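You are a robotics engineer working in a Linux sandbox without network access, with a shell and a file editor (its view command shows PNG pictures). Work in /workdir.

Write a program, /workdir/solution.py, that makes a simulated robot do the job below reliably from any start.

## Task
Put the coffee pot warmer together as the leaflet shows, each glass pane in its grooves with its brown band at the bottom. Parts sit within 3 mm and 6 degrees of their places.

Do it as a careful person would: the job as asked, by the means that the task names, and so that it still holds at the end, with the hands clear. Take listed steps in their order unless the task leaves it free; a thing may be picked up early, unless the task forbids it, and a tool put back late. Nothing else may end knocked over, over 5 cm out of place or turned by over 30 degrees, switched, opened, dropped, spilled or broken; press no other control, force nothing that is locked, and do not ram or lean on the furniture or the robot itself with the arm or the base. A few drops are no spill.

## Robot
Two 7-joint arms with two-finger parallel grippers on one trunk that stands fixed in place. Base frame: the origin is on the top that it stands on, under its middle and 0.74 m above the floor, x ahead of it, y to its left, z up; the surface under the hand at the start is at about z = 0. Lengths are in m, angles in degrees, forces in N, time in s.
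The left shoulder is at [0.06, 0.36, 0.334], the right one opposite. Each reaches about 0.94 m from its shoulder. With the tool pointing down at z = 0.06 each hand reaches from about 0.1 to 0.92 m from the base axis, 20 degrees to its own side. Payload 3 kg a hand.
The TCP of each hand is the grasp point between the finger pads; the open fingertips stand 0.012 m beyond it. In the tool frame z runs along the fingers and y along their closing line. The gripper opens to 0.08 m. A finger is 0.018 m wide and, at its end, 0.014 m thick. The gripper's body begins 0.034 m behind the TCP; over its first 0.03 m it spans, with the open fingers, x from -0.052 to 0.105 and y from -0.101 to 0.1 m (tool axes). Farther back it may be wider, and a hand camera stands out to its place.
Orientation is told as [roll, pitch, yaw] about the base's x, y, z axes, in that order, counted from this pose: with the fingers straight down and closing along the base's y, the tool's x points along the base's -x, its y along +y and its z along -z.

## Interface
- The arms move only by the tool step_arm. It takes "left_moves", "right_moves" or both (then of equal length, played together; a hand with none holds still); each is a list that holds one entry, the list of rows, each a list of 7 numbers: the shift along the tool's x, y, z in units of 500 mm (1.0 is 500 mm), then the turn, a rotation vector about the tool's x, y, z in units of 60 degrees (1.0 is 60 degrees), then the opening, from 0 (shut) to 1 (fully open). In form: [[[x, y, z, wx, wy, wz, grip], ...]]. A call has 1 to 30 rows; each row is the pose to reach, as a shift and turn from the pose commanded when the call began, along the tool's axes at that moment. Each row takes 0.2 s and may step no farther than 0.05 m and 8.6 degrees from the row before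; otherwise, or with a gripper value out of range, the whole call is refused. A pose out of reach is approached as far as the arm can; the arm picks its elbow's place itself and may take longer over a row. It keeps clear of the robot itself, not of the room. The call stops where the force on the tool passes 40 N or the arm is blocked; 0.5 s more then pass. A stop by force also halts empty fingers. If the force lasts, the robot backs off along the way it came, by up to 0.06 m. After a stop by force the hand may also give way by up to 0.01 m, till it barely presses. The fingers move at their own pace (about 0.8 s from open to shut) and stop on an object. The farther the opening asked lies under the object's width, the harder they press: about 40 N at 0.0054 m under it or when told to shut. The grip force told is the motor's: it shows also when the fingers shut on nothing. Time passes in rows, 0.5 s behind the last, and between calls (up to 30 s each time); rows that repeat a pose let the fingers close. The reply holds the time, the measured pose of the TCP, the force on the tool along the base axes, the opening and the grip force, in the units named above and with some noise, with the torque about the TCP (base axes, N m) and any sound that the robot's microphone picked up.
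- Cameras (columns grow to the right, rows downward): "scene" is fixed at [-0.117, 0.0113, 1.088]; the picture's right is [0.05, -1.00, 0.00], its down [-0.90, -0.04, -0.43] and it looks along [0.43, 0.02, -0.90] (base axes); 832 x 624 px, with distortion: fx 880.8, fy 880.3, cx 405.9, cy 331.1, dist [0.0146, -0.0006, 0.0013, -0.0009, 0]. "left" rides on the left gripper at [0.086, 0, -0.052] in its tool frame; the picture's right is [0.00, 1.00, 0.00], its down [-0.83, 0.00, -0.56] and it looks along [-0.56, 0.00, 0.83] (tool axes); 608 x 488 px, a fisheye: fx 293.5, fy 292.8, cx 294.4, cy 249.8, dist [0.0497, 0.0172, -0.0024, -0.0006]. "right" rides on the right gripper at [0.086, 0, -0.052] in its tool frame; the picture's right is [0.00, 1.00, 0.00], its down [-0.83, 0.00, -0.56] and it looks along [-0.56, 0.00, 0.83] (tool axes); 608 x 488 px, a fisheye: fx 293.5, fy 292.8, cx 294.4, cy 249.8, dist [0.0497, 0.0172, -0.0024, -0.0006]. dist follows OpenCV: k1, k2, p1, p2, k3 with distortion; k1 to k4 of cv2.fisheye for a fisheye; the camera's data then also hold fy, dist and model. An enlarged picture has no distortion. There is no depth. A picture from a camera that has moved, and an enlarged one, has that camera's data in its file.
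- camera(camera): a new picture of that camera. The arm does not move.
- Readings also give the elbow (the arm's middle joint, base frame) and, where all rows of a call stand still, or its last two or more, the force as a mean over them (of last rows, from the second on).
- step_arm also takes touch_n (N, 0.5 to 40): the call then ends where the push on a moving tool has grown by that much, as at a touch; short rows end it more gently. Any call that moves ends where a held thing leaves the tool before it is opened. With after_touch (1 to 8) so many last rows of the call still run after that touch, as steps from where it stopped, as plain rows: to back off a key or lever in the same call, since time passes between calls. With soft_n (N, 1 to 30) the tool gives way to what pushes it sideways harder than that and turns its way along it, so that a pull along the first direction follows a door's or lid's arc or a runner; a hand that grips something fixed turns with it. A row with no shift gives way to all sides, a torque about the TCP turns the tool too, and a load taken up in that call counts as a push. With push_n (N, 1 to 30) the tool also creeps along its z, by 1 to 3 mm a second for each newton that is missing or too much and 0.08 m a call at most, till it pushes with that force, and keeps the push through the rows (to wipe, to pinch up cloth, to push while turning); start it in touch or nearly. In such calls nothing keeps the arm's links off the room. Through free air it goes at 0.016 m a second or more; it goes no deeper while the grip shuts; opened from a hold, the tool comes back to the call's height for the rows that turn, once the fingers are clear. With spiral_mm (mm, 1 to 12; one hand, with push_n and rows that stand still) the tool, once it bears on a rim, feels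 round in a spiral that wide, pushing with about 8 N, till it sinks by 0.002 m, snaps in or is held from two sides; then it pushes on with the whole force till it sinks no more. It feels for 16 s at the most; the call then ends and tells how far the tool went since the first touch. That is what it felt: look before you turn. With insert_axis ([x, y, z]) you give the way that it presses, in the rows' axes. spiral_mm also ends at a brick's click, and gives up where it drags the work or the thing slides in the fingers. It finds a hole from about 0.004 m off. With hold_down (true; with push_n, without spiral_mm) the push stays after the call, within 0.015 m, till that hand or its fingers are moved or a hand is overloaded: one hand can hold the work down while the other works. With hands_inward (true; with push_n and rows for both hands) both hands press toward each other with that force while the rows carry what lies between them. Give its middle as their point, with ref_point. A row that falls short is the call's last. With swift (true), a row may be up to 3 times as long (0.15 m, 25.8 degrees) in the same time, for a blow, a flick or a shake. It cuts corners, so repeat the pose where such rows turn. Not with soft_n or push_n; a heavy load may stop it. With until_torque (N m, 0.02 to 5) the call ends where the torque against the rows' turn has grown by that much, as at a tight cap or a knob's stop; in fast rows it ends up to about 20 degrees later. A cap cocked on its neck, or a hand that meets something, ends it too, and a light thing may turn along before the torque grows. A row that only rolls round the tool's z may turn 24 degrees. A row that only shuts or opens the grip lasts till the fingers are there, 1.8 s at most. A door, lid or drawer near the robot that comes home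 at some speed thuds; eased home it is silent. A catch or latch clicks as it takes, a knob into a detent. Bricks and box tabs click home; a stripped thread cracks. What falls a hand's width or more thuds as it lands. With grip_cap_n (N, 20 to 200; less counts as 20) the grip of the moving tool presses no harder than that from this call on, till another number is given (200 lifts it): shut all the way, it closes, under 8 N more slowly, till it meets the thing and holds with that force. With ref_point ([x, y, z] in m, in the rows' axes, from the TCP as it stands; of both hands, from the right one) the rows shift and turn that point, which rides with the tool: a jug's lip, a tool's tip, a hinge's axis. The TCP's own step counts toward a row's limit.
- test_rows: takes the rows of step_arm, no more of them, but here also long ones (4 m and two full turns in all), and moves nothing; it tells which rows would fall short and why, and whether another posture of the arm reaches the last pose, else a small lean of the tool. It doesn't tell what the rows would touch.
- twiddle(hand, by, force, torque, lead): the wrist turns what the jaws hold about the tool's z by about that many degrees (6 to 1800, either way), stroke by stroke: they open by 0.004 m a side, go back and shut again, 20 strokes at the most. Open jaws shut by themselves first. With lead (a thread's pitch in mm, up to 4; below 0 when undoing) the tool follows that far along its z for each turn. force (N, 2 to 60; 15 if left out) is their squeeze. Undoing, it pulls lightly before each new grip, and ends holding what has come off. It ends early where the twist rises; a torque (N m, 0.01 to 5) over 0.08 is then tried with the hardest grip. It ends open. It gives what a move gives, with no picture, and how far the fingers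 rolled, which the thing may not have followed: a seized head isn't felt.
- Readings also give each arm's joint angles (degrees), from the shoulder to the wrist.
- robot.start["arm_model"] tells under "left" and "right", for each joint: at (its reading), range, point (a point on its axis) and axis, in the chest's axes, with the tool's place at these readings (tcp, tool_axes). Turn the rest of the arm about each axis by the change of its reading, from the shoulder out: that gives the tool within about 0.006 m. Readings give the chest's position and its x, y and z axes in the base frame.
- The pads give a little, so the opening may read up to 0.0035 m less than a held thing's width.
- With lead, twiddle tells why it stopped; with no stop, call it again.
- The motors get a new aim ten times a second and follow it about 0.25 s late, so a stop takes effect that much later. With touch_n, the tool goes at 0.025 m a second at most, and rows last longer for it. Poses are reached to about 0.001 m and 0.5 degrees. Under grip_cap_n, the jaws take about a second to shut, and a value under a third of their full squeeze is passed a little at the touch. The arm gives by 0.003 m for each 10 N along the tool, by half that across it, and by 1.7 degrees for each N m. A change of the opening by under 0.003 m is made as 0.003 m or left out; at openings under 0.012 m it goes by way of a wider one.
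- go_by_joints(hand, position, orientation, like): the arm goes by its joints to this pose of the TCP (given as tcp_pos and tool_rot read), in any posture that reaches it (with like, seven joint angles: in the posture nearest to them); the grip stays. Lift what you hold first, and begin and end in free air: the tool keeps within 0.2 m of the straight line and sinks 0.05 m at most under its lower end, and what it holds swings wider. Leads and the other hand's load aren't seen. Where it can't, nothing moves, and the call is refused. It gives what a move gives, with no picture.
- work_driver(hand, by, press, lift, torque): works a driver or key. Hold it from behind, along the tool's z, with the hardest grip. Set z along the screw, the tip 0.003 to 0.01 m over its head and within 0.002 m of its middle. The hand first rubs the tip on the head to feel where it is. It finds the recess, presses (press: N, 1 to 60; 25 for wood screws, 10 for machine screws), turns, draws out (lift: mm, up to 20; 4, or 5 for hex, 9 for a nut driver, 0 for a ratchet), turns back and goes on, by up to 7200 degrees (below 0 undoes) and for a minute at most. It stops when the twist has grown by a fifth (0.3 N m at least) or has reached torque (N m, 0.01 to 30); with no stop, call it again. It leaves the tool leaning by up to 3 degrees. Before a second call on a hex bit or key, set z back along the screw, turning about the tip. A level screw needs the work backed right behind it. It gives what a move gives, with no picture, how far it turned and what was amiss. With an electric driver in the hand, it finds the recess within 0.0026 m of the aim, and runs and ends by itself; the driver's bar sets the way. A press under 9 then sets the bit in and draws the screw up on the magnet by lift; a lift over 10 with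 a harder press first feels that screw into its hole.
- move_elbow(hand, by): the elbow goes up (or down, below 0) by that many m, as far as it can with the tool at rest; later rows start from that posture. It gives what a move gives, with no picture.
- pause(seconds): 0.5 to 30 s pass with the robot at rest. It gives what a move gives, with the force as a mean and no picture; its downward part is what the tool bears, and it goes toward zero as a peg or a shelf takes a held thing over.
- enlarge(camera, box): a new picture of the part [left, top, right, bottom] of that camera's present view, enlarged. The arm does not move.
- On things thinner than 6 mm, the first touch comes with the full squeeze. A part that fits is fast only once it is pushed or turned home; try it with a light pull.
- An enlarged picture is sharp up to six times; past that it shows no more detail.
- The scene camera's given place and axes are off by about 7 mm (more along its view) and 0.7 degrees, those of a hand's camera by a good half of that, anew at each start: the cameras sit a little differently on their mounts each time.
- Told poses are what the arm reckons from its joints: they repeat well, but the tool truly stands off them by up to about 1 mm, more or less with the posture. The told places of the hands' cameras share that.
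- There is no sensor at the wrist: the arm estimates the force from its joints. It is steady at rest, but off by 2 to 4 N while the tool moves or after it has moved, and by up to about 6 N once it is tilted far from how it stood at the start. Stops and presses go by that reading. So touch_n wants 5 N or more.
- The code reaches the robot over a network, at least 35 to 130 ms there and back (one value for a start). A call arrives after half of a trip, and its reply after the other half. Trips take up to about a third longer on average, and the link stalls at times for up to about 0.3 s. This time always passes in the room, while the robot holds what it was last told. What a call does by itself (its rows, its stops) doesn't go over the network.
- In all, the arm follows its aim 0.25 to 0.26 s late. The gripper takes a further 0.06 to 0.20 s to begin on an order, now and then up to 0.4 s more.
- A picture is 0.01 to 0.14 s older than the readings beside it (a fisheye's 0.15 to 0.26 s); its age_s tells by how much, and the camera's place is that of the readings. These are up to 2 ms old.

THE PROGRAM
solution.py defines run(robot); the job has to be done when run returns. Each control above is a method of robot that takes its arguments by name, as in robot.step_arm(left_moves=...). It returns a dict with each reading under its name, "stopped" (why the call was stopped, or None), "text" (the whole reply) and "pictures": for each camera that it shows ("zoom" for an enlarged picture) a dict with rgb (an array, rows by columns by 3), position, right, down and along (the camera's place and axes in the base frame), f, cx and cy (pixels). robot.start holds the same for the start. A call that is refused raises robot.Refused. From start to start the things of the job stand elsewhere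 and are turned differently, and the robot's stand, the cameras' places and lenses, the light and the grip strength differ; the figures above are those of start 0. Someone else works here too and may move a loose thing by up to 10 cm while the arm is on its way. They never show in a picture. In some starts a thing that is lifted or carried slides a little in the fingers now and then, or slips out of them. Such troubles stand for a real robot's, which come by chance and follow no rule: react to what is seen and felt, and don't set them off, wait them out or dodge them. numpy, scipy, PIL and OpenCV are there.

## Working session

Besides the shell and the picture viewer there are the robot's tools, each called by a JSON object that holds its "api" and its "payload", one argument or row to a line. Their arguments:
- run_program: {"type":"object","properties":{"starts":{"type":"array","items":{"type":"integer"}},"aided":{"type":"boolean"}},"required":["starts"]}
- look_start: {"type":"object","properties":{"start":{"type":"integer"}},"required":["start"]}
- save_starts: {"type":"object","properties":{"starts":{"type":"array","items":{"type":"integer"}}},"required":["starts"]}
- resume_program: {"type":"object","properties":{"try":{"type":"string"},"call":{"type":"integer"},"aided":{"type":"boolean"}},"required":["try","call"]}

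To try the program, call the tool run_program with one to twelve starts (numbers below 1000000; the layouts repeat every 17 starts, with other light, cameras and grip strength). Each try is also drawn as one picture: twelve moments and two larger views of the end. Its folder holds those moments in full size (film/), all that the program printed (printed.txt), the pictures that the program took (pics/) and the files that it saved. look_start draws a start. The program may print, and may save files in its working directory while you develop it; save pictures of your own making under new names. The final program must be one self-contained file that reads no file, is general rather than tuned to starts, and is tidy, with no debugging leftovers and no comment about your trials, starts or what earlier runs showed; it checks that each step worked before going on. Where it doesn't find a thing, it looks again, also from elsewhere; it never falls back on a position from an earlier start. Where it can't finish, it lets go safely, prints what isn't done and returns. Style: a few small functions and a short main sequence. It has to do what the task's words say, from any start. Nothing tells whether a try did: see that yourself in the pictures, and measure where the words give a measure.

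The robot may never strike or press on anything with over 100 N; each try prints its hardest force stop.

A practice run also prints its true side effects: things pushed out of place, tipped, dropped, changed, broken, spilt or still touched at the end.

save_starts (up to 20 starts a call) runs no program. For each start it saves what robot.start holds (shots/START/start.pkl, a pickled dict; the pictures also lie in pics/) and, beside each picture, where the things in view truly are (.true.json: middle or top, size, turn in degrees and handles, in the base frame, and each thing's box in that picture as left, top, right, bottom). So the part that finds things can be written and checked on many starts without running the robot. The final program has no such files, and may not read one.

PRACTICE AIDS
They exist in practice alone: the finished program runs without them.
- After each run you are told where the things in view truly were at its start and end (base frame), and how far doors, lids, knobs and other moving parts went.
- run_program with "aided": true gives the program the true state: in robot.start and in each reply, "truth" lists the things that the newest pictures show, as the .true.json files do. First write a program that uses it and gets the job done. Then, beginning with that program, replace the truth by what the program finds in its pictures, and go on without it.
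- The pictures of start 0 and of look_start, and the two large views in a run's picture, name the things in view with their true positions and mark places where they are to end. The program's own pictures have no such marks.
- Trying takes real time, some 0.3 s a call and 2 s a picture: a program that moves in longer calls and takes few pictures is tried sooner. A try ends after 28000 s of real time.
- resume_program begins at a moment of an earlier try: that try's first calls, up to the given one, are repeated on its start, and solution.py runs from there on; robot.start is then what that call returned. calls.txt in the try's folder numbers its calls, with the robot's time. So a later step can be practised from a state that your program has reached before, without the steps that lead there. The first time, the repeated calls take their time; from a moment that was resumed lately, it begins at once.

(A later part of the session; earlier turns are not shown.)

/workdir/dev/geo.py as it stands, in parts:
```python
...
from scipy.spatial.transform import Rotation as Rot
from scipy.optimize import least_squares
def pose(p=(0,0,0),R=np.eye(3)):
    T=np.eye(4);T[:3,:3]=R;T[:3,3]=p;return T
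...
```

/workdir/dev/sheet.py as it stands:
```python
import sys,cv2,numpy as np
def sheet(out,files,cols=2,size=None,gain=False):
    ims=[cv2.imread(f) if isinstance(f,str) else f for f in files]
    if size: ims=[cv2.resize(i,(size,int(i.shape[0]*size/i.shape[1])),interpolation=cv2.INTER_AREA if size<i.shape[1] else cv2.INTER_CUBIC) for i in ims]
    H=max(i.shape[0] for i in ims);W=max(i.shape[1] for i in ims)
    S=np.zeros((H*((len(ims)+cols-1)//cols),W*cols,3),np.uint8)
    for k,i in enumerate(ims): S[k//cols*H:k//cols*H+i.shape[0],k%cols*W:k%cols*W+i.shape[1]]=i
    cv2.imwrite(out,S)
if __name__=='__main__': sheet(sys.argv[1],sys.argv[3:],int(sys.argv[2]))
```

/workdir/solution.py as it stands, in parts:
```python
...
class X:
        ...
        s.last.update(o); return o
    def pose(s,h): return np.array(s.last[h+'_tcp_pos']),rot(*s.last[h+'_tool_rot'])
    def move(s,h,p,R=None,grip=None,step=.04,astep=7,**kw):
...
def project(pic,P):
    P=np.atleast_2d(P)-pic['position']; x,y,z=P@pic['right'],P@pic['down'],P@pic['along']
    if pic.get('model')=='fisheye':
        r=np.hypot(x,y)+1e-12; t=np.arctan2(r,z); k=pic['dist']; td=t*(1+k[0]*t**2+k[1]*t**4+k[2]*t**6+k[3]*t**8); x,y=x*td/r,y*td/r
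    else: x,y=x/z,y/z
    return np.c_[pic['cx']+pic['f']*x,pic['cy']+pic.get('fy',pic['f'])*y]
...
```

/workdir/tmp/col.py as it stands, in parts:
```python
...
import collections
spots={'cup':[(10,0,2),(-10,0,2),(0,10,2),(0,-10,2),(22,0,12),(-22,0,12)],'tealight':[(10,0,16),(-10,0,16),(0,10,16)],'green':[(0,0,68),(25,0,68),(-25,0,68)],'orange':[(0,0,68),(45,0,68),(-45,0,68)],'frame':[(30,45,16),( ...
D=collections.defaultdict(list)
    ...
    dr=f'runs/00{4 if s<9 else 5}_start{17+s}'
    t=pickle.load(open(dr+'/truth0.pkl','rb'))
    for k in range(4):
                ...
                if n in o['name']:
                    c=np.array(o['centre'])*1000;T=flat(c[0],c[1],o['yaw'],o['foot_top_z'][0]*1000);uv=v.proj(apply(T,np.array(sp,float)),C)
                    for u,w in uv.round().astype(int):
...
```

```bash
cd /workdir
mkdir -p src && cat > src/1_geometry.py <<'EOF'
"""Puts the coffee pot warmer together with the two arms and their hand cameras.

Lengths are in mm and angles in degrees. A pose is a 4x4 matrix; a part's own frame has its
origin in the middle of its foot, x along its length and z up.
"""
from dataclasses import dataclass, field, replace
from itertools import product

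import cv2
import numpy as np
from numpy.linalg import inv, norm
from scipy.spatial.transform import Rotation


class Trouble(Exception):
    """A step that did not work."""


# ------------------------------------------------------------------ geometry

def pose(x=0, y=0, z=0, rx=0, ry=0, rz=0):
    """A shift and a rotation vector as a pose; arrays give a stack of poses."""
    values = np.stack(np.broadcast_arrays(x, y, z, rx, ry, rz), -1).astype(float)
    rows = values.reshape(-1, 6)
    T = np.tile(np.eye(4), (len(rows), 1, 1))
    T[:, :3, :3] = Rotation.from_rotvec(rows[:, 3:], degrees=True).as_matrix()
    T[:, :3, 3] = rows[:, :3]
    return T.reshape(values.shape[:-1] + (4, 4))


def twist(T):
    """The shift and rotation vector of a pose."""
    return np.concatenate([T[..., :3, 3], Rotation.from_matrix(T[..., :3, :3]).as_rotvec(degrees=True)], -1)


def placed(T, points):
    return points @ T[..., :3, :3].swapaxes(-1, -2) + T[..., None, :3, 3]


def grid(*axes):
    return np.stack(np.meshgrid(*axes, indexing='ij'), -1).reshape(-1, len(axes))


def box(x, y, z):
    """A box as its low and high corner; a single number is a half width."""
    return np.sort(np.array([(-s, s) if np.isscalar(s) else s for s in (x, y, z)], float).T, 0)


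def line(a, b, step=3):
    """Samples of an edge: each is a point and the edge's direction there."""
    a, b = np.array(a, float), np.array(b, float)
    n = int(np.ceil(norm(b - a) / step))
    return np.c_[a + np.outer(np.arange(n) + .5, b - a) / n, np.tile((b - a) / norm(b - a), (n, 1))]


def loop(corners, step=3):
    return np.vstack([line(a, b, step) for a, b in zip(corners, np.roll(corners, -1, 0))])


def rectangle(x, y, z, step=3):
    return loop([(x, y, z), (-x, y, z), (-x, -y, z), (x, -y, z)], step)


def ring(r, z, x=0, y=0, n=60):
    a = np.arange(n) * 2 * np.pi / n
    return np.c_[x + r * np.cos(a), y + r * np.sin(a), np.full(n, z), -np.sin(a), np.cos(a), 0 * a]


def fourfold(edges=(), boxes=()):
    """Edges and boxes with their mirror images in x and y."""
    signs = np.array(list(product((1, -1), (1, -1), (1,))))
    return ([e * np.tile(s, 2) for e in edges for s in signs],
            [np.sort(b * s, 0) for b in boxes for s in signs])


@dataclass(eq=False)
class Thing:
    """A thing's edges, its solid boxes and upright tubes, some spots of its colour and its pose."""
    name: str
    edges: list = ()
    boxes: list = ()
    tubes: list = ()
    colour: str = 'any'
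    spots: list = ((0, 0, 0),)
    opaque: bool = True
    at: np.ndarray = field(default_factory=pose)

    def __post_init__(self):
        self.edges = np.vstack([np.zeros((0, 6)), *self.edges])
        self.spots = np.array(self.spots, float)

    def put(self, at):
        return replace(self, edges=[self.edges], at=at)

    def distance(self, points):
        """How far the points are from the thing; zero inside it."""
        p = placed(inv(self.at), points)
        gaps = [norm(p - np.clip(p, low, high), axis=-1) for low, high in self.boxes]
        r, z = np.hypot(p[..., 0], p[..., 1]), p[..., 2]
        gaps += [np.hypot(r - np.clip(r, r0, r1), z - np.clip(z, z0, z1)) for r0, r1, z0, z1 in self.tubes]
        return np.min(gaps, 0)

    def hides(self, points, eye, skin=.2):
        """Which of the points the thing hides from the eye."""
        hidden = np.zeros(len(points), bool)
        if not self.opaque:
            return hidden
        p = placed(inv(self.at), points)
        ray = placed(inv(self.at), eye[None]) - p + 1e-7
        for low, high in self.boxes:
            a, b = (low + skin - p) / ray, (high - skin - p) / ray
            hidden |= np.minimum(np.maximum(a, b).min(1), 1) > np.maximum(np.minimum(a, b).max(1), 0)
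        for r0, r1, z0, z1 in self.tubes:
            t0, t1 = np.sort(np.clip([(z0 + skin - p[:, 2]) / ray[:, 2], (z1 - skin - p[:, 2]) / ray[:, 2]], 0, 1), 0)
            nearest = np.clip(-(p * ray)[:, :2].sum(1) / (ray[:, :2] ** 2).sum(1), t0, t1)
            r = [norm((p + t[:, None] * ray)[:, :2], axis=1) for t in (nearest, t0, t1)]
            hidden |= (t1 > t0) & (r[0] < r1 - skin) & (np.maximum(r[1], r[2]) > r0 + skin)
        return hidden


def clearance(points, things):
    """The least distance between the things and each set of points."""
    return np.min([thing.distance(points).min(-1) for thing in things], 0)


# ------------------------------------------------------------------ the things of the job

def make_base():
    post = np.array([(73, 53), (57, 53), (57, 47.6), (61.5, 47.6), (61.5, 42.4), (57, 42.4), (57, 37),
                     (62.4, 37), (62.4, 41.5), (67.6, 41.5), (67.6, 37), (73, 37)])
    edges, boxes = fourfold(
        [loop(np.c_[post, np.full(12, 84)], 2), loop(np.c_[post, np.full(12, 14)], 4),
         *[line((*post[k], 14), (*post[k], 84), 6) for k in (0, 1, 2, 5, 6, 7, 10, 11)],
         line((0, 61, 14), (78, 61, 14)), line((81, 0, 14), (81, 58, 14)),
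         line((0, 61, 0), (78, 61, 0), 6), line((81, 0, 0), (81, 58, 0), 6)],
        [box((57, 73), (47.6, 53), (0, 84)), box((67.6, 73), (37, 53), (0, 84)), box((61.5, 73), (41.5, 53), (0, 84)),
         box((57, 62.4), (37, 42.4), (0, 84)), box((63.7, 70.3), (43.7, 50.3), (84, 93.2))])
    return Thing('base', edges + [ring(23.9, 14)], boxes + [box(81, 61, (0, 14))],
                 colour='brown', spots=[(35, 0, 14), (-35, 0, 14), (0, 40, 14), (0, -40, 14)])


def make_frame():
    inner = np.array([(0, 48), (3, 48), (3, 36), (56, 36), (56, 3), (68, 3), (68, 0)])
    edges, boxes = fourfold(
        [*[line((*a, 16), (*b, 16), 2) for a, b in zip(inner, inner[1:])], ring(4.1, 16, 67, 47, 16),
         line((0, 55, 16), (73, 55, 16)), line((75, 0, 16), (75, 53, 16)),
         line((0, 55, 0), (73, 55, 0), 5), line((75, 0, 0), (75, 53, 0), 5),
         line((0, 36, 0), (56, 36, 0), 5), line((56, 0, 0), (56, 36, 0), 5)],
        [box((-1, 75), (36, 55), (0, 16)), box((56, 75), (-1, 55), (0, 16))])
    return Thing('frame', edges, boxes, colour='brown',
                 spots=[(30, 45, 16), (-30, -45, 16), (65, -20, 16), (-65, 20, 16)])


def make_plate(name, outline, half, colour):
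    """An upright pane or bar from its outline in x and z and half its thickness."""
    x, z = np.max(outline, 0)
    edges = [loop([(a, y, b) for a, b in outline], 2) for y in (half, -half)]
    edges += [line((a, -half, b), (a, half, b), 1) for a, b in outline]
    return Thing(name, edges, [box(x, half, (0, z))], colour=colour,
                 spots=[(k * x, 0, z) for k in (.2, -.2, .55, -.55, .9, -.9)])


def make_pane(name, x, colour):
    return make_plate(name, [(x, 0), (x, 68), (-x, 68), (-x, 0)], 2, colour)


def make_bar(name, x, notched, plain):
    notch = notched + np.sign(plain - notched) * 9.6
    side = [(3.1, notch), (3.1, notched), (x, notched), (x, plain)]
    return make_plate(name, side + [(-a, b) for a, b in side[::-1]], 2.5, 'brass')


def make_leaflet():
    edges = [line((-210, -96, 1), (210, -96, 1), 8), *[line((x, -96, 1), (x, 0, 134), 8) for x in (-210, 210)]]
    steps = [box(210, (y, 96), (0, (y + 104) * 1.38)) for y in range(-94, 96, 8)]
    return Thing('leaflet', edges, steps, colour='white', spots=[(x, -94, 4) for x in (0, -100, 100, -195, 195)])


def make_things():
    slots = [line((x, -35, 14), (x, 35, 14)) for x in (-23.5, -16.5, 16.5, 23.5)]
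    round_spots = lambda r, z: [(r, 0, z), (-r, 0, z), (0, r, z), (0, -r, z)]
    things = [
        make_base(), make_frame(), make_leaflet(),
        Thing('bar stand', [rectangle(38, 35, 14), *slots],
              [box(x, 35, (0, 14)) for x in ((-38, -23.5), 16.5, (23.5, 38))],
              colour='beech', spots=[(0, 0, 14), (31, 20, 14), (-31, -20, 14)]),
        *[make_pane(f'long pane {k}', 61, 'orange') for k in (1, 2)],
        *[make_pane(f'short pane {k}', 41, 'green') for k in (1, 2)],
        Thing('cup', [ring(23, 12), ring(21, 12), ring(23, 0)], tubes=[(19.8, 23, 0, 12)],
              colour='brass', spots=round_spots(18, 9)),
        Thing('tealight', [ring(19, 15.7), ring(19, 0, n=30)], tubes=[(-1, 19, 0, 15.7)],
              colour='white', spots=round_spots(11, 15.7)),
        make_bar('long bar', 67.5, 18, 0), make_bar('short bar', 47.5, 0, 18),
        Thing('chimney', [ring(26.4, 46), ring(23.5, 46), ring(26.4, 0)], tubes=[(23.5, 26.4, 0, 46)],
              spots=[(0, 0, 46)], opaque=False)]
    return {thing.name: thing for thing in things}


def make_hand(opening, at):
    """The hand's solids in the tool frame: the fingers come first."""
    y = opening / 2
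    fingers = [box(9, s * np.array(span), z) for s in (1, -1)
               for span, z in (((y, y + 14), (-8, 12)), ((y + 1, y + 21), (-18, -8)), ((y + 2, y + 27), (-34, -18)))]
    body = [box(31, 102, (-110, -34)), box((72, 108), 15, (-88, -53)), box((30, 80), 8, (-100, -66)),
            box((-53, 0), 18, (-86, -47)), box(46, 46, (-290, -110))]
    return Thing('hand', boxes=fingers + body, at=at)


EOF
cat > src/2_vision.py <<'EOF'
# ------------------------------------------------------------------ vision

DIRECTIONS = 12
COLOURS = {
    'any': lambda warm, green, light: light > -9,
    'brown': lambda warm, green, light: (warm > .3) & (warm < 1.1) & (light < .1),
    'beech': lambda warm, green, light: (warm > .5) & (warm < 1.15) & (light > -.3),
    'brass': lambda warm, green, light: (warm > .7) | (warm > .1) & (light > .45),
    'orange': lambda warm, green, light: (warm > .7) & (green < -.25),
    'green': lambda warm, green, light: (green > .05) & (warm + green > .2),
    'white': lambda warm, green, light: (warm > .1) & (warm < .6) & (light > -.1),
}


class View:
    """A pinhole picture from a hand camera, with maps of its edges and colours."""

    def __init__(self, picture, arm):
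        u, _, v = np.linalg.svd(np.c_[picture['right'], picture['down'], picture['along']])
        self.told = pose(*np.array(picture['position']) * 1000)
        self.told[:3, :3] = u @ v
        self.f, self.centre = picture['f'], np.array([picture['cx'], picture['cy']])
        self.arm, self.hand = arm, make_hand(arm.width, arm.tool)
        self.rgb = cv2.GaussianBlur(picture['rgb'].astype(np.float32), (0, 0), .9)
        self.image = self.rgb * 100 / np.clip(np.median(self.rgb), 50, 130)
        self.size = np.array(self.rgb.shape[1::-1])
        self.gaps = self.edge_maps()

    @property
    def camera(self):
        return self.told @ self.arm.mount

    def edge_maps(self):
        """For each direction, the distance of every pixel from an edge that runs that way."""
        dx, dy = (cv2.Sobel(self.image, cv2.CV_32F, *order) for order in ((1, 0), (0, 1)))
        edges = cv2.Canny(dx.astype(np.int16), dy.astype(np.int16), 12, 24, L2gradient=True) > 0
        way = np.arctan2(2 * (dx * dy).sum(2), (dx * dx - dy * dy).sum(2)) + np.pi
        along = [np.cos(way - 2 * np.pi * k / DIRECTIONS) > .8 for k in range(DIRECTIONS)]
        gaps = [cv2.distanceTransform(np.uint8(~(edges & a)), cv2.DIST_L2, 3) for a in along]
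        return np.minimum(gaps, 250).astype(np.uint8)

    def project(self, points, camera=None):
        """The pixels of the points, and the mm that a pixel spans at each."""
        p = placed(inv(self.camera if camera is None else camera), points)
        scale = np.maximum(p[..., 2], 1) / self.f
        return p[..., :2] / scale[..., None] + self.centre, scale

    def pixel(self, uv):
        """Array indices of the pixels, and which of them lie in the picture."""
        index = np.clip(uv + .5, 3, self.size - 4).astype(int)
        return (index[..., 1], index[..., 0]), (abs(index - uv) < 1).all(-1)

    def sees(self, points, things):
        seen = self.pixel(self.project(points)[0])[1]
        for thing in [self.hand, *things]:
            seen[seen] = ~thing.hides(points[seen], self.camera[:3, 3])
        return seen

    def has_colour(self, points, colour):
        """Whether the colour, judged against the table's, is at the points."""
        r, g, b = np.log((self.rgb + 4) / self.arm.table_colour).transpose(2, 0, 1)
        mask = cv2.dilate(np.uint8(COLOURS[colour](r - b, g - r, (r + g + b) / 3)), np.ones((3, 3)))
        index, inside = self.pixel(self.project(points)[0])
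        return inside & (mask[index] > 0)

    def edge_hits(self, edges, poses, slack):
        """For each pose, how many edge samples meet a picture edge and how many are in the picture."""
        uv, scale = self.project(placed(poses, edges[:, :3]))
        step = self.project(placed(poses, edges[:, :3] + edges[:, 3:]))[0] - uv
        way = np.rint(np.arctan2(step[..., 1], step[..., 0]) * DIRECTIONS / np.pi).astype(int) % DIRECTIONS
        index, inside = self.pixel(uv)
        hits = np.clip(1 - (self.gaps[(way, *index)] / (slack / scale + 1)) ** 2, 0, 1)
        return np.array([(hits * inside).sum(-1), inside.sum(-1)])

    def edge_points(self, edges, at, slack):
        """The picture's edge next to each sample: its pixel, its normal, a weight and the slack in pixels."""
        uv, scale = self.project(placed(at, edges[:, :3]))
        along = self.project(placed(at, edges[:, :3] + edges[:, 3:]))[0] - uv
        along /= norm(along, axis=1, keepdims=True) + 1e-9
        normal, spread = along[:, ::-1] * (1, -1), np.clip(slack / scale, 1, 10)[:, None]
        reach = int(2.5 * spread.max()) + 3
        steps = np.arange(-reach, reach + 1)
        across = uv[:, None] + steps[:, None] * normal[:, None]
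        profile = np.mean([cv2.remap(self.image, np.float32(across + k * along[:, None]), None, cv2.INTER_CUBIC)
                           for k in (-2, 0, 2)], 0)
        slope = norm(profile[:, 2:] - profile[:, :-2], axis=2)
        before, here, after = slope[:, :-2], slope[:, 1:-1], slope[:, 2:]
        peak = (here >= after) & (here > before)
        offset = steps[2:-2] + peak * (after - before) / np.maximum(4 * here - 2 * after - 2 * before, 1e-6)
        weight = peak * here ** 2 / (here ** 2 + 64) * np.exp(-.5 * (offset / spread) ** 2)
        best = np.arange(len(uv)), weight.argmax(1)
        return uv + offset[best][:, None] * normal, normal, weight[best], spread[:, 0]


def visible_edges(thing, views, others):
    """Pairs of a view and the edge samples that it shows."""
    shown = [(view, thing.edges[view.sees(placed(thing.at, thing.edges[:, :3]), [thing, *others])]) for view in views]
    return [(view, edges) for view, edges in shown if len(edges) > 8]


def rank(poses, shown, slack, samples=60):
    """The poses, sorted by the share of their edges that the pictures bear out."""
    scores = []
    for part in np.array_split(poses, len(poses) // 4000 + 1):
        hits, count = sum(view.edge_hits(edges[np.linspace(0, len(edges) - 1, samples).astype(int)], part, slack)
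                          for view, edges in shown)
        scores.append(hits / (count + .3 * samples))
    return poses[np.argsort(-np.concatenate(scores), kind='stable')]


def fit(thing, views, others, play, mount_play=(1e-4,) * 6, slacks=(1.2, .8, .5, .35, .25, .15, .15)):
    """Fits the thing's pose to the pictures, each freedom within about its play.

    Returns the pose, the share of its edges that were found, and the change of the camera mount.
    """
    play, x, support = np.r_[play, mount_play], np.zeros(12), 0
    for slack in slacks:
        at = thing.at @ pose(*x[:6])
        shown = visible_edges(thing.put(at), views, others)
        if not shown:
            break
        trials = x + np.vstack([np.zeros(12), np.eye(12) * .01])
        rows, weights = [np.c_[np.diag(1 / play), -x / play]], []
        for view, edges in shown:
            cameras = view.camera @ pose(*trials[:, 6:].T)
            found, normal, weight, spread = view.edge_points(edges, view.camera @ inv(cameras[0]) @ at, slack)
            uv = view.project(placed(thing.at @ pose(*trials[:, :6].T), edges[:, :3]), cameras)[0]
            miss = ((found - uv) * normal).sum(-1) * np.sqrt(weight) / spread
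            rows.append(np.c_[(miss[0] - miss[1:]).T / .01, miss[0]])
            weights.append(weight)
        rows, weights = np.vstack(rows), np.concatenate(weights)
        x += np.linalg.lstsq(rows[:, :12], rows[:, 12], rcond=None)[0]
        support = weights.sum() / (len(weights) + 10)
    return thing.at @ pose(*x[:6]), support, pose(*x[6:])


def settle(thing, views, others, reach, play):
    """The best pose within reach (in each freedom) of the thing's, and its support."""
    shown = visible_edges(thing, views, others)
    if not shown:
        return thing.at, 0
    at, reach = thing.at, np.array(reach, float)
    for _ in range(2):
        shifts = grid(*[np.linspace(-r, r, 7 if r else 1) for r in reach])
        shifts = shifts[np.argsort(norm(shifts, axis=1))]
        at = rank(at @ pose(*shifts.T), shown, reach[:3].max() / 3, 150)[0]
        reach /= 3
    return fit(thing.put(at), views, others, play)[:2]


def search(thing, views, others, area):
    """Looks for the thing all over the area (rows of x and y); gives the best pose and its support."""
    anchors = np.c_[area, np.full(len(area), placed(thing.at, thing.spots)[0, 2])]
    likely = np.zeros(len(anchors), bool)
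    for view in views:
        match = view.has_colour(anchors, thing.colour)
        likely[match] |= view.sees(anchors[match], others)
    rest = thing.at.copy()
    rest[:2, 3] -= placed(rest, thing.spots)[0, :2]
    yaws = [0] if thing.tubes else np.arange(0, 360, 4)
    poses = (pose(*anchors[likely, :2].T)[:, None] @ pose(rz=yaws) @ rest).reshape(-1, 4, 4)
    for spot in thing.spots[1:3]:
        poses = poses[np.any([view.has_colour(placed(poses, spot[None])[:, 0], thing.colour) for view in views], 0)]
    points = placed(thing.at, thing.edges[:, :3])
    eyes = thing.at[:3, 3] + grid((-200, 200), (-200, 200), (500,))
    top = thing.edges[~np.any([thing.hides(points, eye) for eye in eyes], 0) & (abs(thing.edges[:, 5]) < .5)]
    for samples, keep in ((12, 8000), (60, 500)):
        poses = rank(poses, [(view, top) for view in views], 4, samples)[:keep]
    best = thing.at, 0
    for _ in range(6):
        if not len(poses):
            break
        turn = 0 if thing.tubes else 3
        at, support = settle(thing.put(poses[0]), views, others, (4, 4, 0, 0, 0, turn), (3, 3, 2, .2, .2, turn + .01))
        spots = placed(at, thing.spots)
        support *= np.mean(np.any([view.has_colour(spots, thing.colour) for view in views], 0))
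        best = max(best, (at, support), key=lambda found: found[1])
        poses = poses[norm(poses[:, :2, 3] - poses[0, :2, 3], axis=1) > 8]
    return best


EOF
cat > dev/off.py <<'EOF'
"""offline helpers: load src modules + saved pictures"""
import pickle,glob,sys,time,os
sys.path.insert(0,'/workdir/dev')
for f in sorted(glob.glob('/workdir/src/[0-9]_*.py')): exec(compile(open(f).read(),f,'exec'))
from sheet import sheet
np.set_printoptions(suppress=True,linewidth=200,precision=2)
class FakeArm:
    def __init__(s): s.mount=pose();s.table_colour=None
def toolpose(l,h):
    T=pose(*np.array(l[h+'_tcp_pos'])*1000);T[:3,:3]=Rotation.from_euler('xyz',l[h+'_tool_rot'],degrees=True).as_matrix()@np.diag([-1.,1,-1]);return T
def load(f,arms):
    d=pickle.load(open(f,'rb'));l=d['last'];p=d['pic']
    h=min(('left','right'),key=lambda h:norm(np.array(l[h+'_tcp_pos'])-p['position']))
    a=arms.setdefault(h,FakeArm());a.tool=toolpose(l,h);a.width=l[h+'_gripper_width']*1000
    v=View(p,a);v.last=l;v.raw=p['rgb']
    if a.table_colour is None: a.table_colour=np.median(v.rgb.reshape(-1,3),0)+4
    return v
def overlay(v,things,others=None,z=2,raw=None):
    im=cv2.resize((v.raw if raw is None else raw)[...,::-1],None,fx=z,fy=z,interpolation=cv2.INTER_CUBIC)
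    for t in things:
        for _,e in visible_edges(t,[v],[o for o in (things if others is None else others) if o is not t]):
            uv=v.project(placed(t.at,e[:,:3]))[0];w=v.edge_points(e,t.at,.15)[2]
            for p,ww in zip(uv,w): cv2.circle(im,tuple(((p+.5)*z*16-8).astype(int)),10*z,(0,255,0) if ww>.4 else (0,0,255),-1,cv2.LINE_AA,4)
    return im
KEY={'base':'warmer base','frame':'crown','leaflet':'leaflet','bar stand':'bar stand','long pane':'orange','short pane':'green','cup':'candle cup','tealight':'tealight','long bar':'long brass','short bar':'short brass','chimney':'chimney'}
def truth_err(t,truth):
    key=KEY[t.name.rstrip(' 12')];c=[o for o in truth if key in o['name']]
    if not c: return None
    o=min(c,key=lambda o:norm(np.array(o['centre'][:2])*1000-t.at[:2,3]))
    yaw=np.degrees(np.arctan2(t.at[1,0],t.at[0,0]))
    return np.r_[t.at[:2,3]-np.array(o['centre'][:2])*1000,t.at[2,3]-o['foot_top_z'][0]*1000,0 if t.tubes else (yaw-o['yaw']+45)%90-45]
def sdir(s): return f'/workdir/runs/00{4 if s<9 else 5}_start{17+s}'
def all_truth(s):
    out={}
    for f in glob.glob(sdir(s)+'/survey*.pkl'):
        for o in pickle.load(open(f,'rb'))['last']['truth']: out[o['name'],tuple(o['centre'])]=o
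    for o in pickle.load(open(sdir(s)+'/truth0.pkl','rb')): out[o['name'],tuple(o['centre'])]=o
    return list(out.values())
EOF
cat > dev/t_search.py <<'EOF'
exec(open('/workdir/dev/off.py').read())
for s in map(int,sys.argv[1:]):
    arms={};t0=time.time();views=[load(f'{sdir(s)}/survey{k}.pkl',arms) for k in range(4)];truth=all_truth(s)
    things=make_things();area=grid(np.arange(-20,620,3.),np.arange(-650,650,3.));known=[];out=[]
    for n,t in things.items():
        t1=time.time()
        if 'pane' in n: t.at=pose(z=6)
        t.at,sup=search(t,views,known,area)
        if n=='base':
            for h,a in arms.items():
                cv=[load(f'{sdir(s)}/cal_{h}{k}.pkl',arms) for k in range(3) if os.path.exists(f'{sdir(s)}/cal_{h}{k}.pkl')]
                f=[settle(t,[v],[],(8,8,0,0,0,3),(3,3,5,.5,.5,2)) for v in cv]
                at,su,m=fit(t,cv,[],(5,5,.1,.03,.03,2),(5,5,5,1,1,1),slacks=(6,5,4,3,2,1.2,.8,.5,.35,.25,.15,.15));a.mount=a.mount@m
                print(h,len(cv),np.array([x[1] for x in f]),round(su,2),twist(m),truth_err(t.put(at),truth))
            t.at=at
        known.append(t);e=truth_err(t,truth)
        out.append(f'{n[:7]}:{sup:.2f}'+(f'/{norm(e[:3]):.1f}' if e is not None else '/?')+f'/{time.time()-t1:.0f}s'+('!!!!' if e is not None and norm(e[:3])>5 else ''))
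    print(s,' '.join(out),flush=True)
    sheet(f'/workdir/tmp/s{s}.png',[overlay(v,known) for v in views],2,900)
EOF
python dev/t_search.py 0 1
```

```text
left 3 [0.74 0.74 0.71] 0.24 [ 1.61 -0.99  4.33  0.18 -0.3  -0.69] [-3.29 -1.12  0.41  0.54]
right 3 [0.78 0.77 0.6 ] 0.42 [ 0.66  4.96 -1.64  0.04  0.05 -0.11] [-3.46  0.89  0.4   0.07]Traceback (most recent call last):
  File "/workdir/dev/t_search.py", line 8, in <module>
    t.at,sup=search(t,views,known,area)
             ~~~~~~^^^^^^^^^^^^^^^^^^^^
  File "/workdir/src/2_vision.py", line 168, in search
    poses = rank(poses, [(view, top) for view in views], 4, samples)[:keep]
            ~~~~^^^^^^^^^^^^^^^^^^^^^^^^^^^^^^^^^^^^^^^^^^^^^^^^^^^^
  File "/workdir/src/2_vision.py", line 105, in rank
    hits, count = sum(view.edge_hits(edges[np.linspace(0, len(edges) - 1, samples).astype(int)], part, slack)
                  ~~~^^^^^^^^^^^^^^^^^^^^^^^^^^^^^^^^^^^^^^^^^^^^^^^^^^^^^^^^^^^^^^^^^^^^^^^^^^^^^^^^^^^^^^^^
                      for view, edges in shown)
                      ^^^^^^^^^^^^^^^^^^^^^^^^^
  File "/workdir/src/2_vision.py", line 105, in <genexpr>
    hits, count = sum(view.edge_hits(edges[np.linspace(0, len(edges) - 1, samples).astype(int)], part, slack)
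                                     ~~~~~^^^^^^^^^^^^^^^^^^^^^^^^^^^^^^^^^^^^^^^^^^^^^^^^^^^^^
IndexError: index 0 is out of bounds for axis 0 with size 0
```

```bash
cd /workdir && python - <<'EOF'
import re
s=open('src/1_geometry.py').read()
s=s.replace("steps = [box(210, (y, 96), (0, (y + 104) * 1.38)) for y in range(-94, 96, 8)]","steps = [box(210, (y, 96), (0, (y + 96) * 1.38)) for y in range(-93, 96, 9)]")
open('src/1_geometry.py','w').write(s)
s=open('src/2_vision.py').read()
a=s.index('def fit(');b=s.index('def settle(')
s=s[:a]+'''def fit(thing, views, others, play):
    """Fits the thing's pose to the pictures, each freedom within about its play.

    Gives the pose and its support: the share of the thing's visible edges that were found.
    """
    x, support = np.zeros(6), 0
    for slack in (1, .7, .5, .35, .25, .15, .15):
        trials = thing.at @ pose(*(x + np.eye(7, 6, -1) * .01).T)
        rows, weights = [np.c_[np.eye(6), -x] / np.array(play)[:, None]], [np.zeros(10)]
        for view, edges in visible_edges(thing.put(trials[0]), views, others):
            found, normal, weight, spread = view.edge_points(edges, trials[0], slack)
            miss = ((found - view.project(placed(trials, edges[:, :3]))[0]) * normal).sum(-1) * weight ** .5 / spread
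            rows.append(np.c_[(miss[0] - miss[1:]).T / .01, miss[0]])
            weights.append(weight)
        rows, support = np.vstack(rows), np.concatenate(weights).mean()
        x += np.linalg.lstsq(rows[:, :6], rows[:, 6], rcond=None)[0]
    return thing.at @ pose(*x), support


'''+s[b:]
s=s.replace("return fit(thing.put(at), views, others, play)[:2]","return fit(thing.put(at), views, others, play)")
s=s.replace('''    def project(self, points, camera=None):''','''    def project(self, points):''').replace("inv(self.camera if camera is None else camera)","inv(self.camera)")
s+='''def mount_error(views, poses):
    """The change of the camera's mount that makes all views show the base at one place on the table."""
    corners = grid((-70, 70), (-50, 50), (0, 84))
    cameras = np.array([view.camera for view in views])

    def misfit(x):
        seen = placed(cameras @ pose(*x[:6]) @ inv(cameras) @ poses, corners)
        return np.r_[(seen - placed(pose(x[6], x[7], rz=x[8]), corners)).ravel(), x[:6] * (.05, .05, .05, .5, .5, .5)]

    return pose(*least_squares(misfit, np.r_[np.zeros(6), twist(poses[0])[[0, 1, 5]]]).x[:6])


'''
open('src/2_vision.py','w').write(s)
s=open('src/1_geometry.py').read()
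s=s.replace("from scipy.spatial","from scipy.optimize import least_squares\nfrom scipy.spatial")
open('src/1_geometry.py','w').write(s)
s=open('dev/t_search.py').read()
a=s.index("                at,su,m=fit");b=s.index("                print(h,")
s=s[:a]+'''                m=mount_error(cv,np.array([x[0] for x in f]));f0=f;a.mount=a.mount@m
                f=[settle(t,[v],[],(8,8,0,0,0,3),(3,3,5,.5,.5,2)) for v in cv];at=f[0][0];su=np.ptp([twist(x[0]) for x in f],axis=0)
'''+s[b:]
s=s.replace("round(su,2)","su")
open('dev/t_search.py','w').write(s)
EOF
python dev/t_search.py 0 1
```

```text
left 3 [0.74 0.74 0.71] [0.12 0.12 0.08 0.15 0.15 0.05] [-0.16 -2.04  3.89  0.07 -0.23 -0.09] [ 0.39 -0.55 -0.03  0.53]
right 3 [0 0 0] [0. 0. 0. 0. 0. 0.] [ 0.1   6.63  0.5  -0.01 -0.    0.09] [-7.16 -0.32  0.4   0.01]
0 base:0.71/7.2/3s!!!! frame:0.39/413.7/1s!!!! leaflet:0.40/963.8/0s!!!! bar sta:0.15/382.6/0s!!!! long pa:0.24/463.0/1s!!!! long pa:0.25/466.0/1s!!!! short p:0.38/21.4/0s!!!! short p:0.22/27.1/0s!!!! cup:0.61/2.6/0s tealigh:0.30/306.0/0s!!!! long ba:0.57/440.2/1s!!!! short b:0.70/299.6/2s!!!! chimney:0.75/0.7/1s
left 3 [0.56 0.59 0.58] [1.18 0.69 2.67 0.61 0.71 0.65] [-3.13  1.48  0.59  0.15  0.18  0.1 ] [-0.13 -1.47  1.07  0.42]
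right 3 [0 0 0] [0. 0. 0. 0. 0. 0.] [-3.22  0.43 -4.03 -0.21  0.22  0.12] [-0.66  2.05 -3.96  0.32]
1 base:0.69/4.5/4s frame:0.27/444.3/1s!!!! leaflet:0.34/750.5/1s!!!! bar sta:0.21/379.9/0s!!!! long pa:0.86/2.5/1s long pa:0.86/2.5/1s short p:0.82/2.9/0s short p:0.82/2.9/1s cup:0.39/328.2/0s!!!! tealigh:0.60/3.7/0s long ba:0.68/297.1/2s!!!! short b:0.62/468.9/2s!!!! chimney:0.32/286.1/1s!!!!
```

```bash
cd /workdir && python - <<'EOF'
s=open('src/2_vision.py').read()
s=s.replace("self.arm, self.hand = arm, make_hand(arm.width, arm.tool)","self.arm, self.hand = arm, Thing('hand', boxes=hand_boxes(arm.width)[:7], at=arm.tool)")
open('src/2_vision.py','w').write(s)
s=open('src/1_geometry.py').read()
s=s.replace('''def make_hand(opening, at):
    """The hand's solids in the tool frame: the fingers come first."""''','''def hand_boxes(opening):
    """The hand in the tool frame: six boxes for the fingers, then the body, the camera and the wrist."""''').replace("return Thing('hand', boxes=fingers + body, at=at)","return fingers + body")
open('src/1_geometry.py','w').write(s)
s=open('dev/t_search.py').read()
s=s.replace("(8,8,0,0,0,3)","(9,9,6,0,0,2)")
open('dev/t_search.py','w').write(s)
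EOF
python dev/t_search.py 0 1 2 3
```

```text
left 3 [0.74 0.74 0.71] [0.13 0.11 0.08 0.15 0.15 0.05] [-0.16 -2.05  3.89  0.07 -0.23 -0.09] [ 0.39 -0.55 -0.03  0.53]
right 3 [0.78 0.77 0.78] [0.34 0.36 0.13 0.15 0.2  0.04] [-0.09  7.27  0.31  0.08  0.02  0.03] [-0.75 -0.14 -0.04 -0.05]
0 base:0.71/0.8/4s frame:0.83/1.1/2s leaflet:0.79/10.5/1s!!!! bar sta:0.70/0.6/1s long pa:0.64/2.2/1s long pa:0.67/2.0/1s short p:0.58/1.4/1s short p:0.58/1.3/1s cup:0.58/4.0/1s tealigh:0.77/0.9/1s long ba:0.76/0.9/2s short b:0.80/0.8/3s chimney:0.70/1.2/2s
left 3 [0.82 0.79 0.78] [0.14 0.16 0.09 0.14 0.1  0.06] [-2.89 -0.71  3.54  0.11  0.09  0.12] [-0.69 -0.97  0.06 -0.05]
right 3 [0.8  0.79 0.76] [0.22 0.22 0.37 0.1  0.1  0.05] [-3.22  0.43 -4.03 -0.21  0.22  0.12] [0.54 0.89 0.23 0.05]
1 base:0.69/1.1/5s frame:0.86/1.4/2s leaflet:0.56/863.6/1s!!!! bar sta:0.71/1.6/1s long pa:0.73/6.5/2s!!!! long pa:0.69/6.3/2s!!!! short p:0.71/7.9/1s!!!! short p:0.72/7.0/1s!!!! cup:0.76/1.9/1s tealigh:0.67/3.1/1s long ba:0.66/1.7/3s short b:0.81/1.6/3s chimney:0.77/2.5/2s
left 3 [0.76 0.79 0.8 ] [0.11 0.11 0.22 0.11 0.15 0.03] [ 6.07  1.31  4.8  -0.06 -0.43 -0.41] [0.38 0.37 0.05 0.14]
right 3 [0.75 0.74 0.75] [0.35 0.27 0.12 0.07 0.07 0.07] [ 3.15  2.83 -2.65  0.19  0.14  0.18] [ 0.03 -0.23  0.03  0.29]
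2 base:0.53/0.2/4s frame:0.73/2.2/2s leaflet:0.71/885.2/1s!!!! bar sta:0.67/1.0/1s long pa:0.60/1.7/2s long pa:0.72/2.8/2s short p:0.61/1.3/1s short p:0.61/1.2/1s cup:0.66/2.8/1s tealigh:0.70/1.9/1s long ba:0.77/4.8/3s short b:0.76/97.7/3s!!!! chimney:0.77/2.0/2s
left 3 [0.78 0.78 0.8 ] [0.18 0.18 0.14 0.16 0.14 0.1 ] [-1.48 -0.88 -1.99 -0.04 -0.1   0.02] [-0.33  1.3   0.01 -0.01]
right 3 [0.72 0.72 0.73] [0.07 0.06 0.39 0.09 0.08 0.11] [-1.23  2.09 -9.9   0.09  0.22  0.19] [0.81 0.4  0.13 0.02]
3 base:0.43/0.9/5s frame:0.77/2.3/2s leaflet:0.88/3.6/2s bar sta:0.70/2.0/1s long pa:0.37/439.1/1s!!!! long pa:0.37/439.0/1s!!!! short p:0.55/1.8/1s short p:0.64/3.1/1s cup:0.65/2.0/1s tealigh:0.69/2.0/1s long ba:0.90/1.4/3s short b:0.85/157.4/3s!!!! chimney:0.62/3.2/2s
```

```bash
cd /workdir && python -c "
import sys; sys.path.insert(0,'dev')
from sheet import sheet
sheet('tmp/a.png',['tmp/s2.png','tmp/s3.png'],2,1000)"
```

```text
(no output)
```

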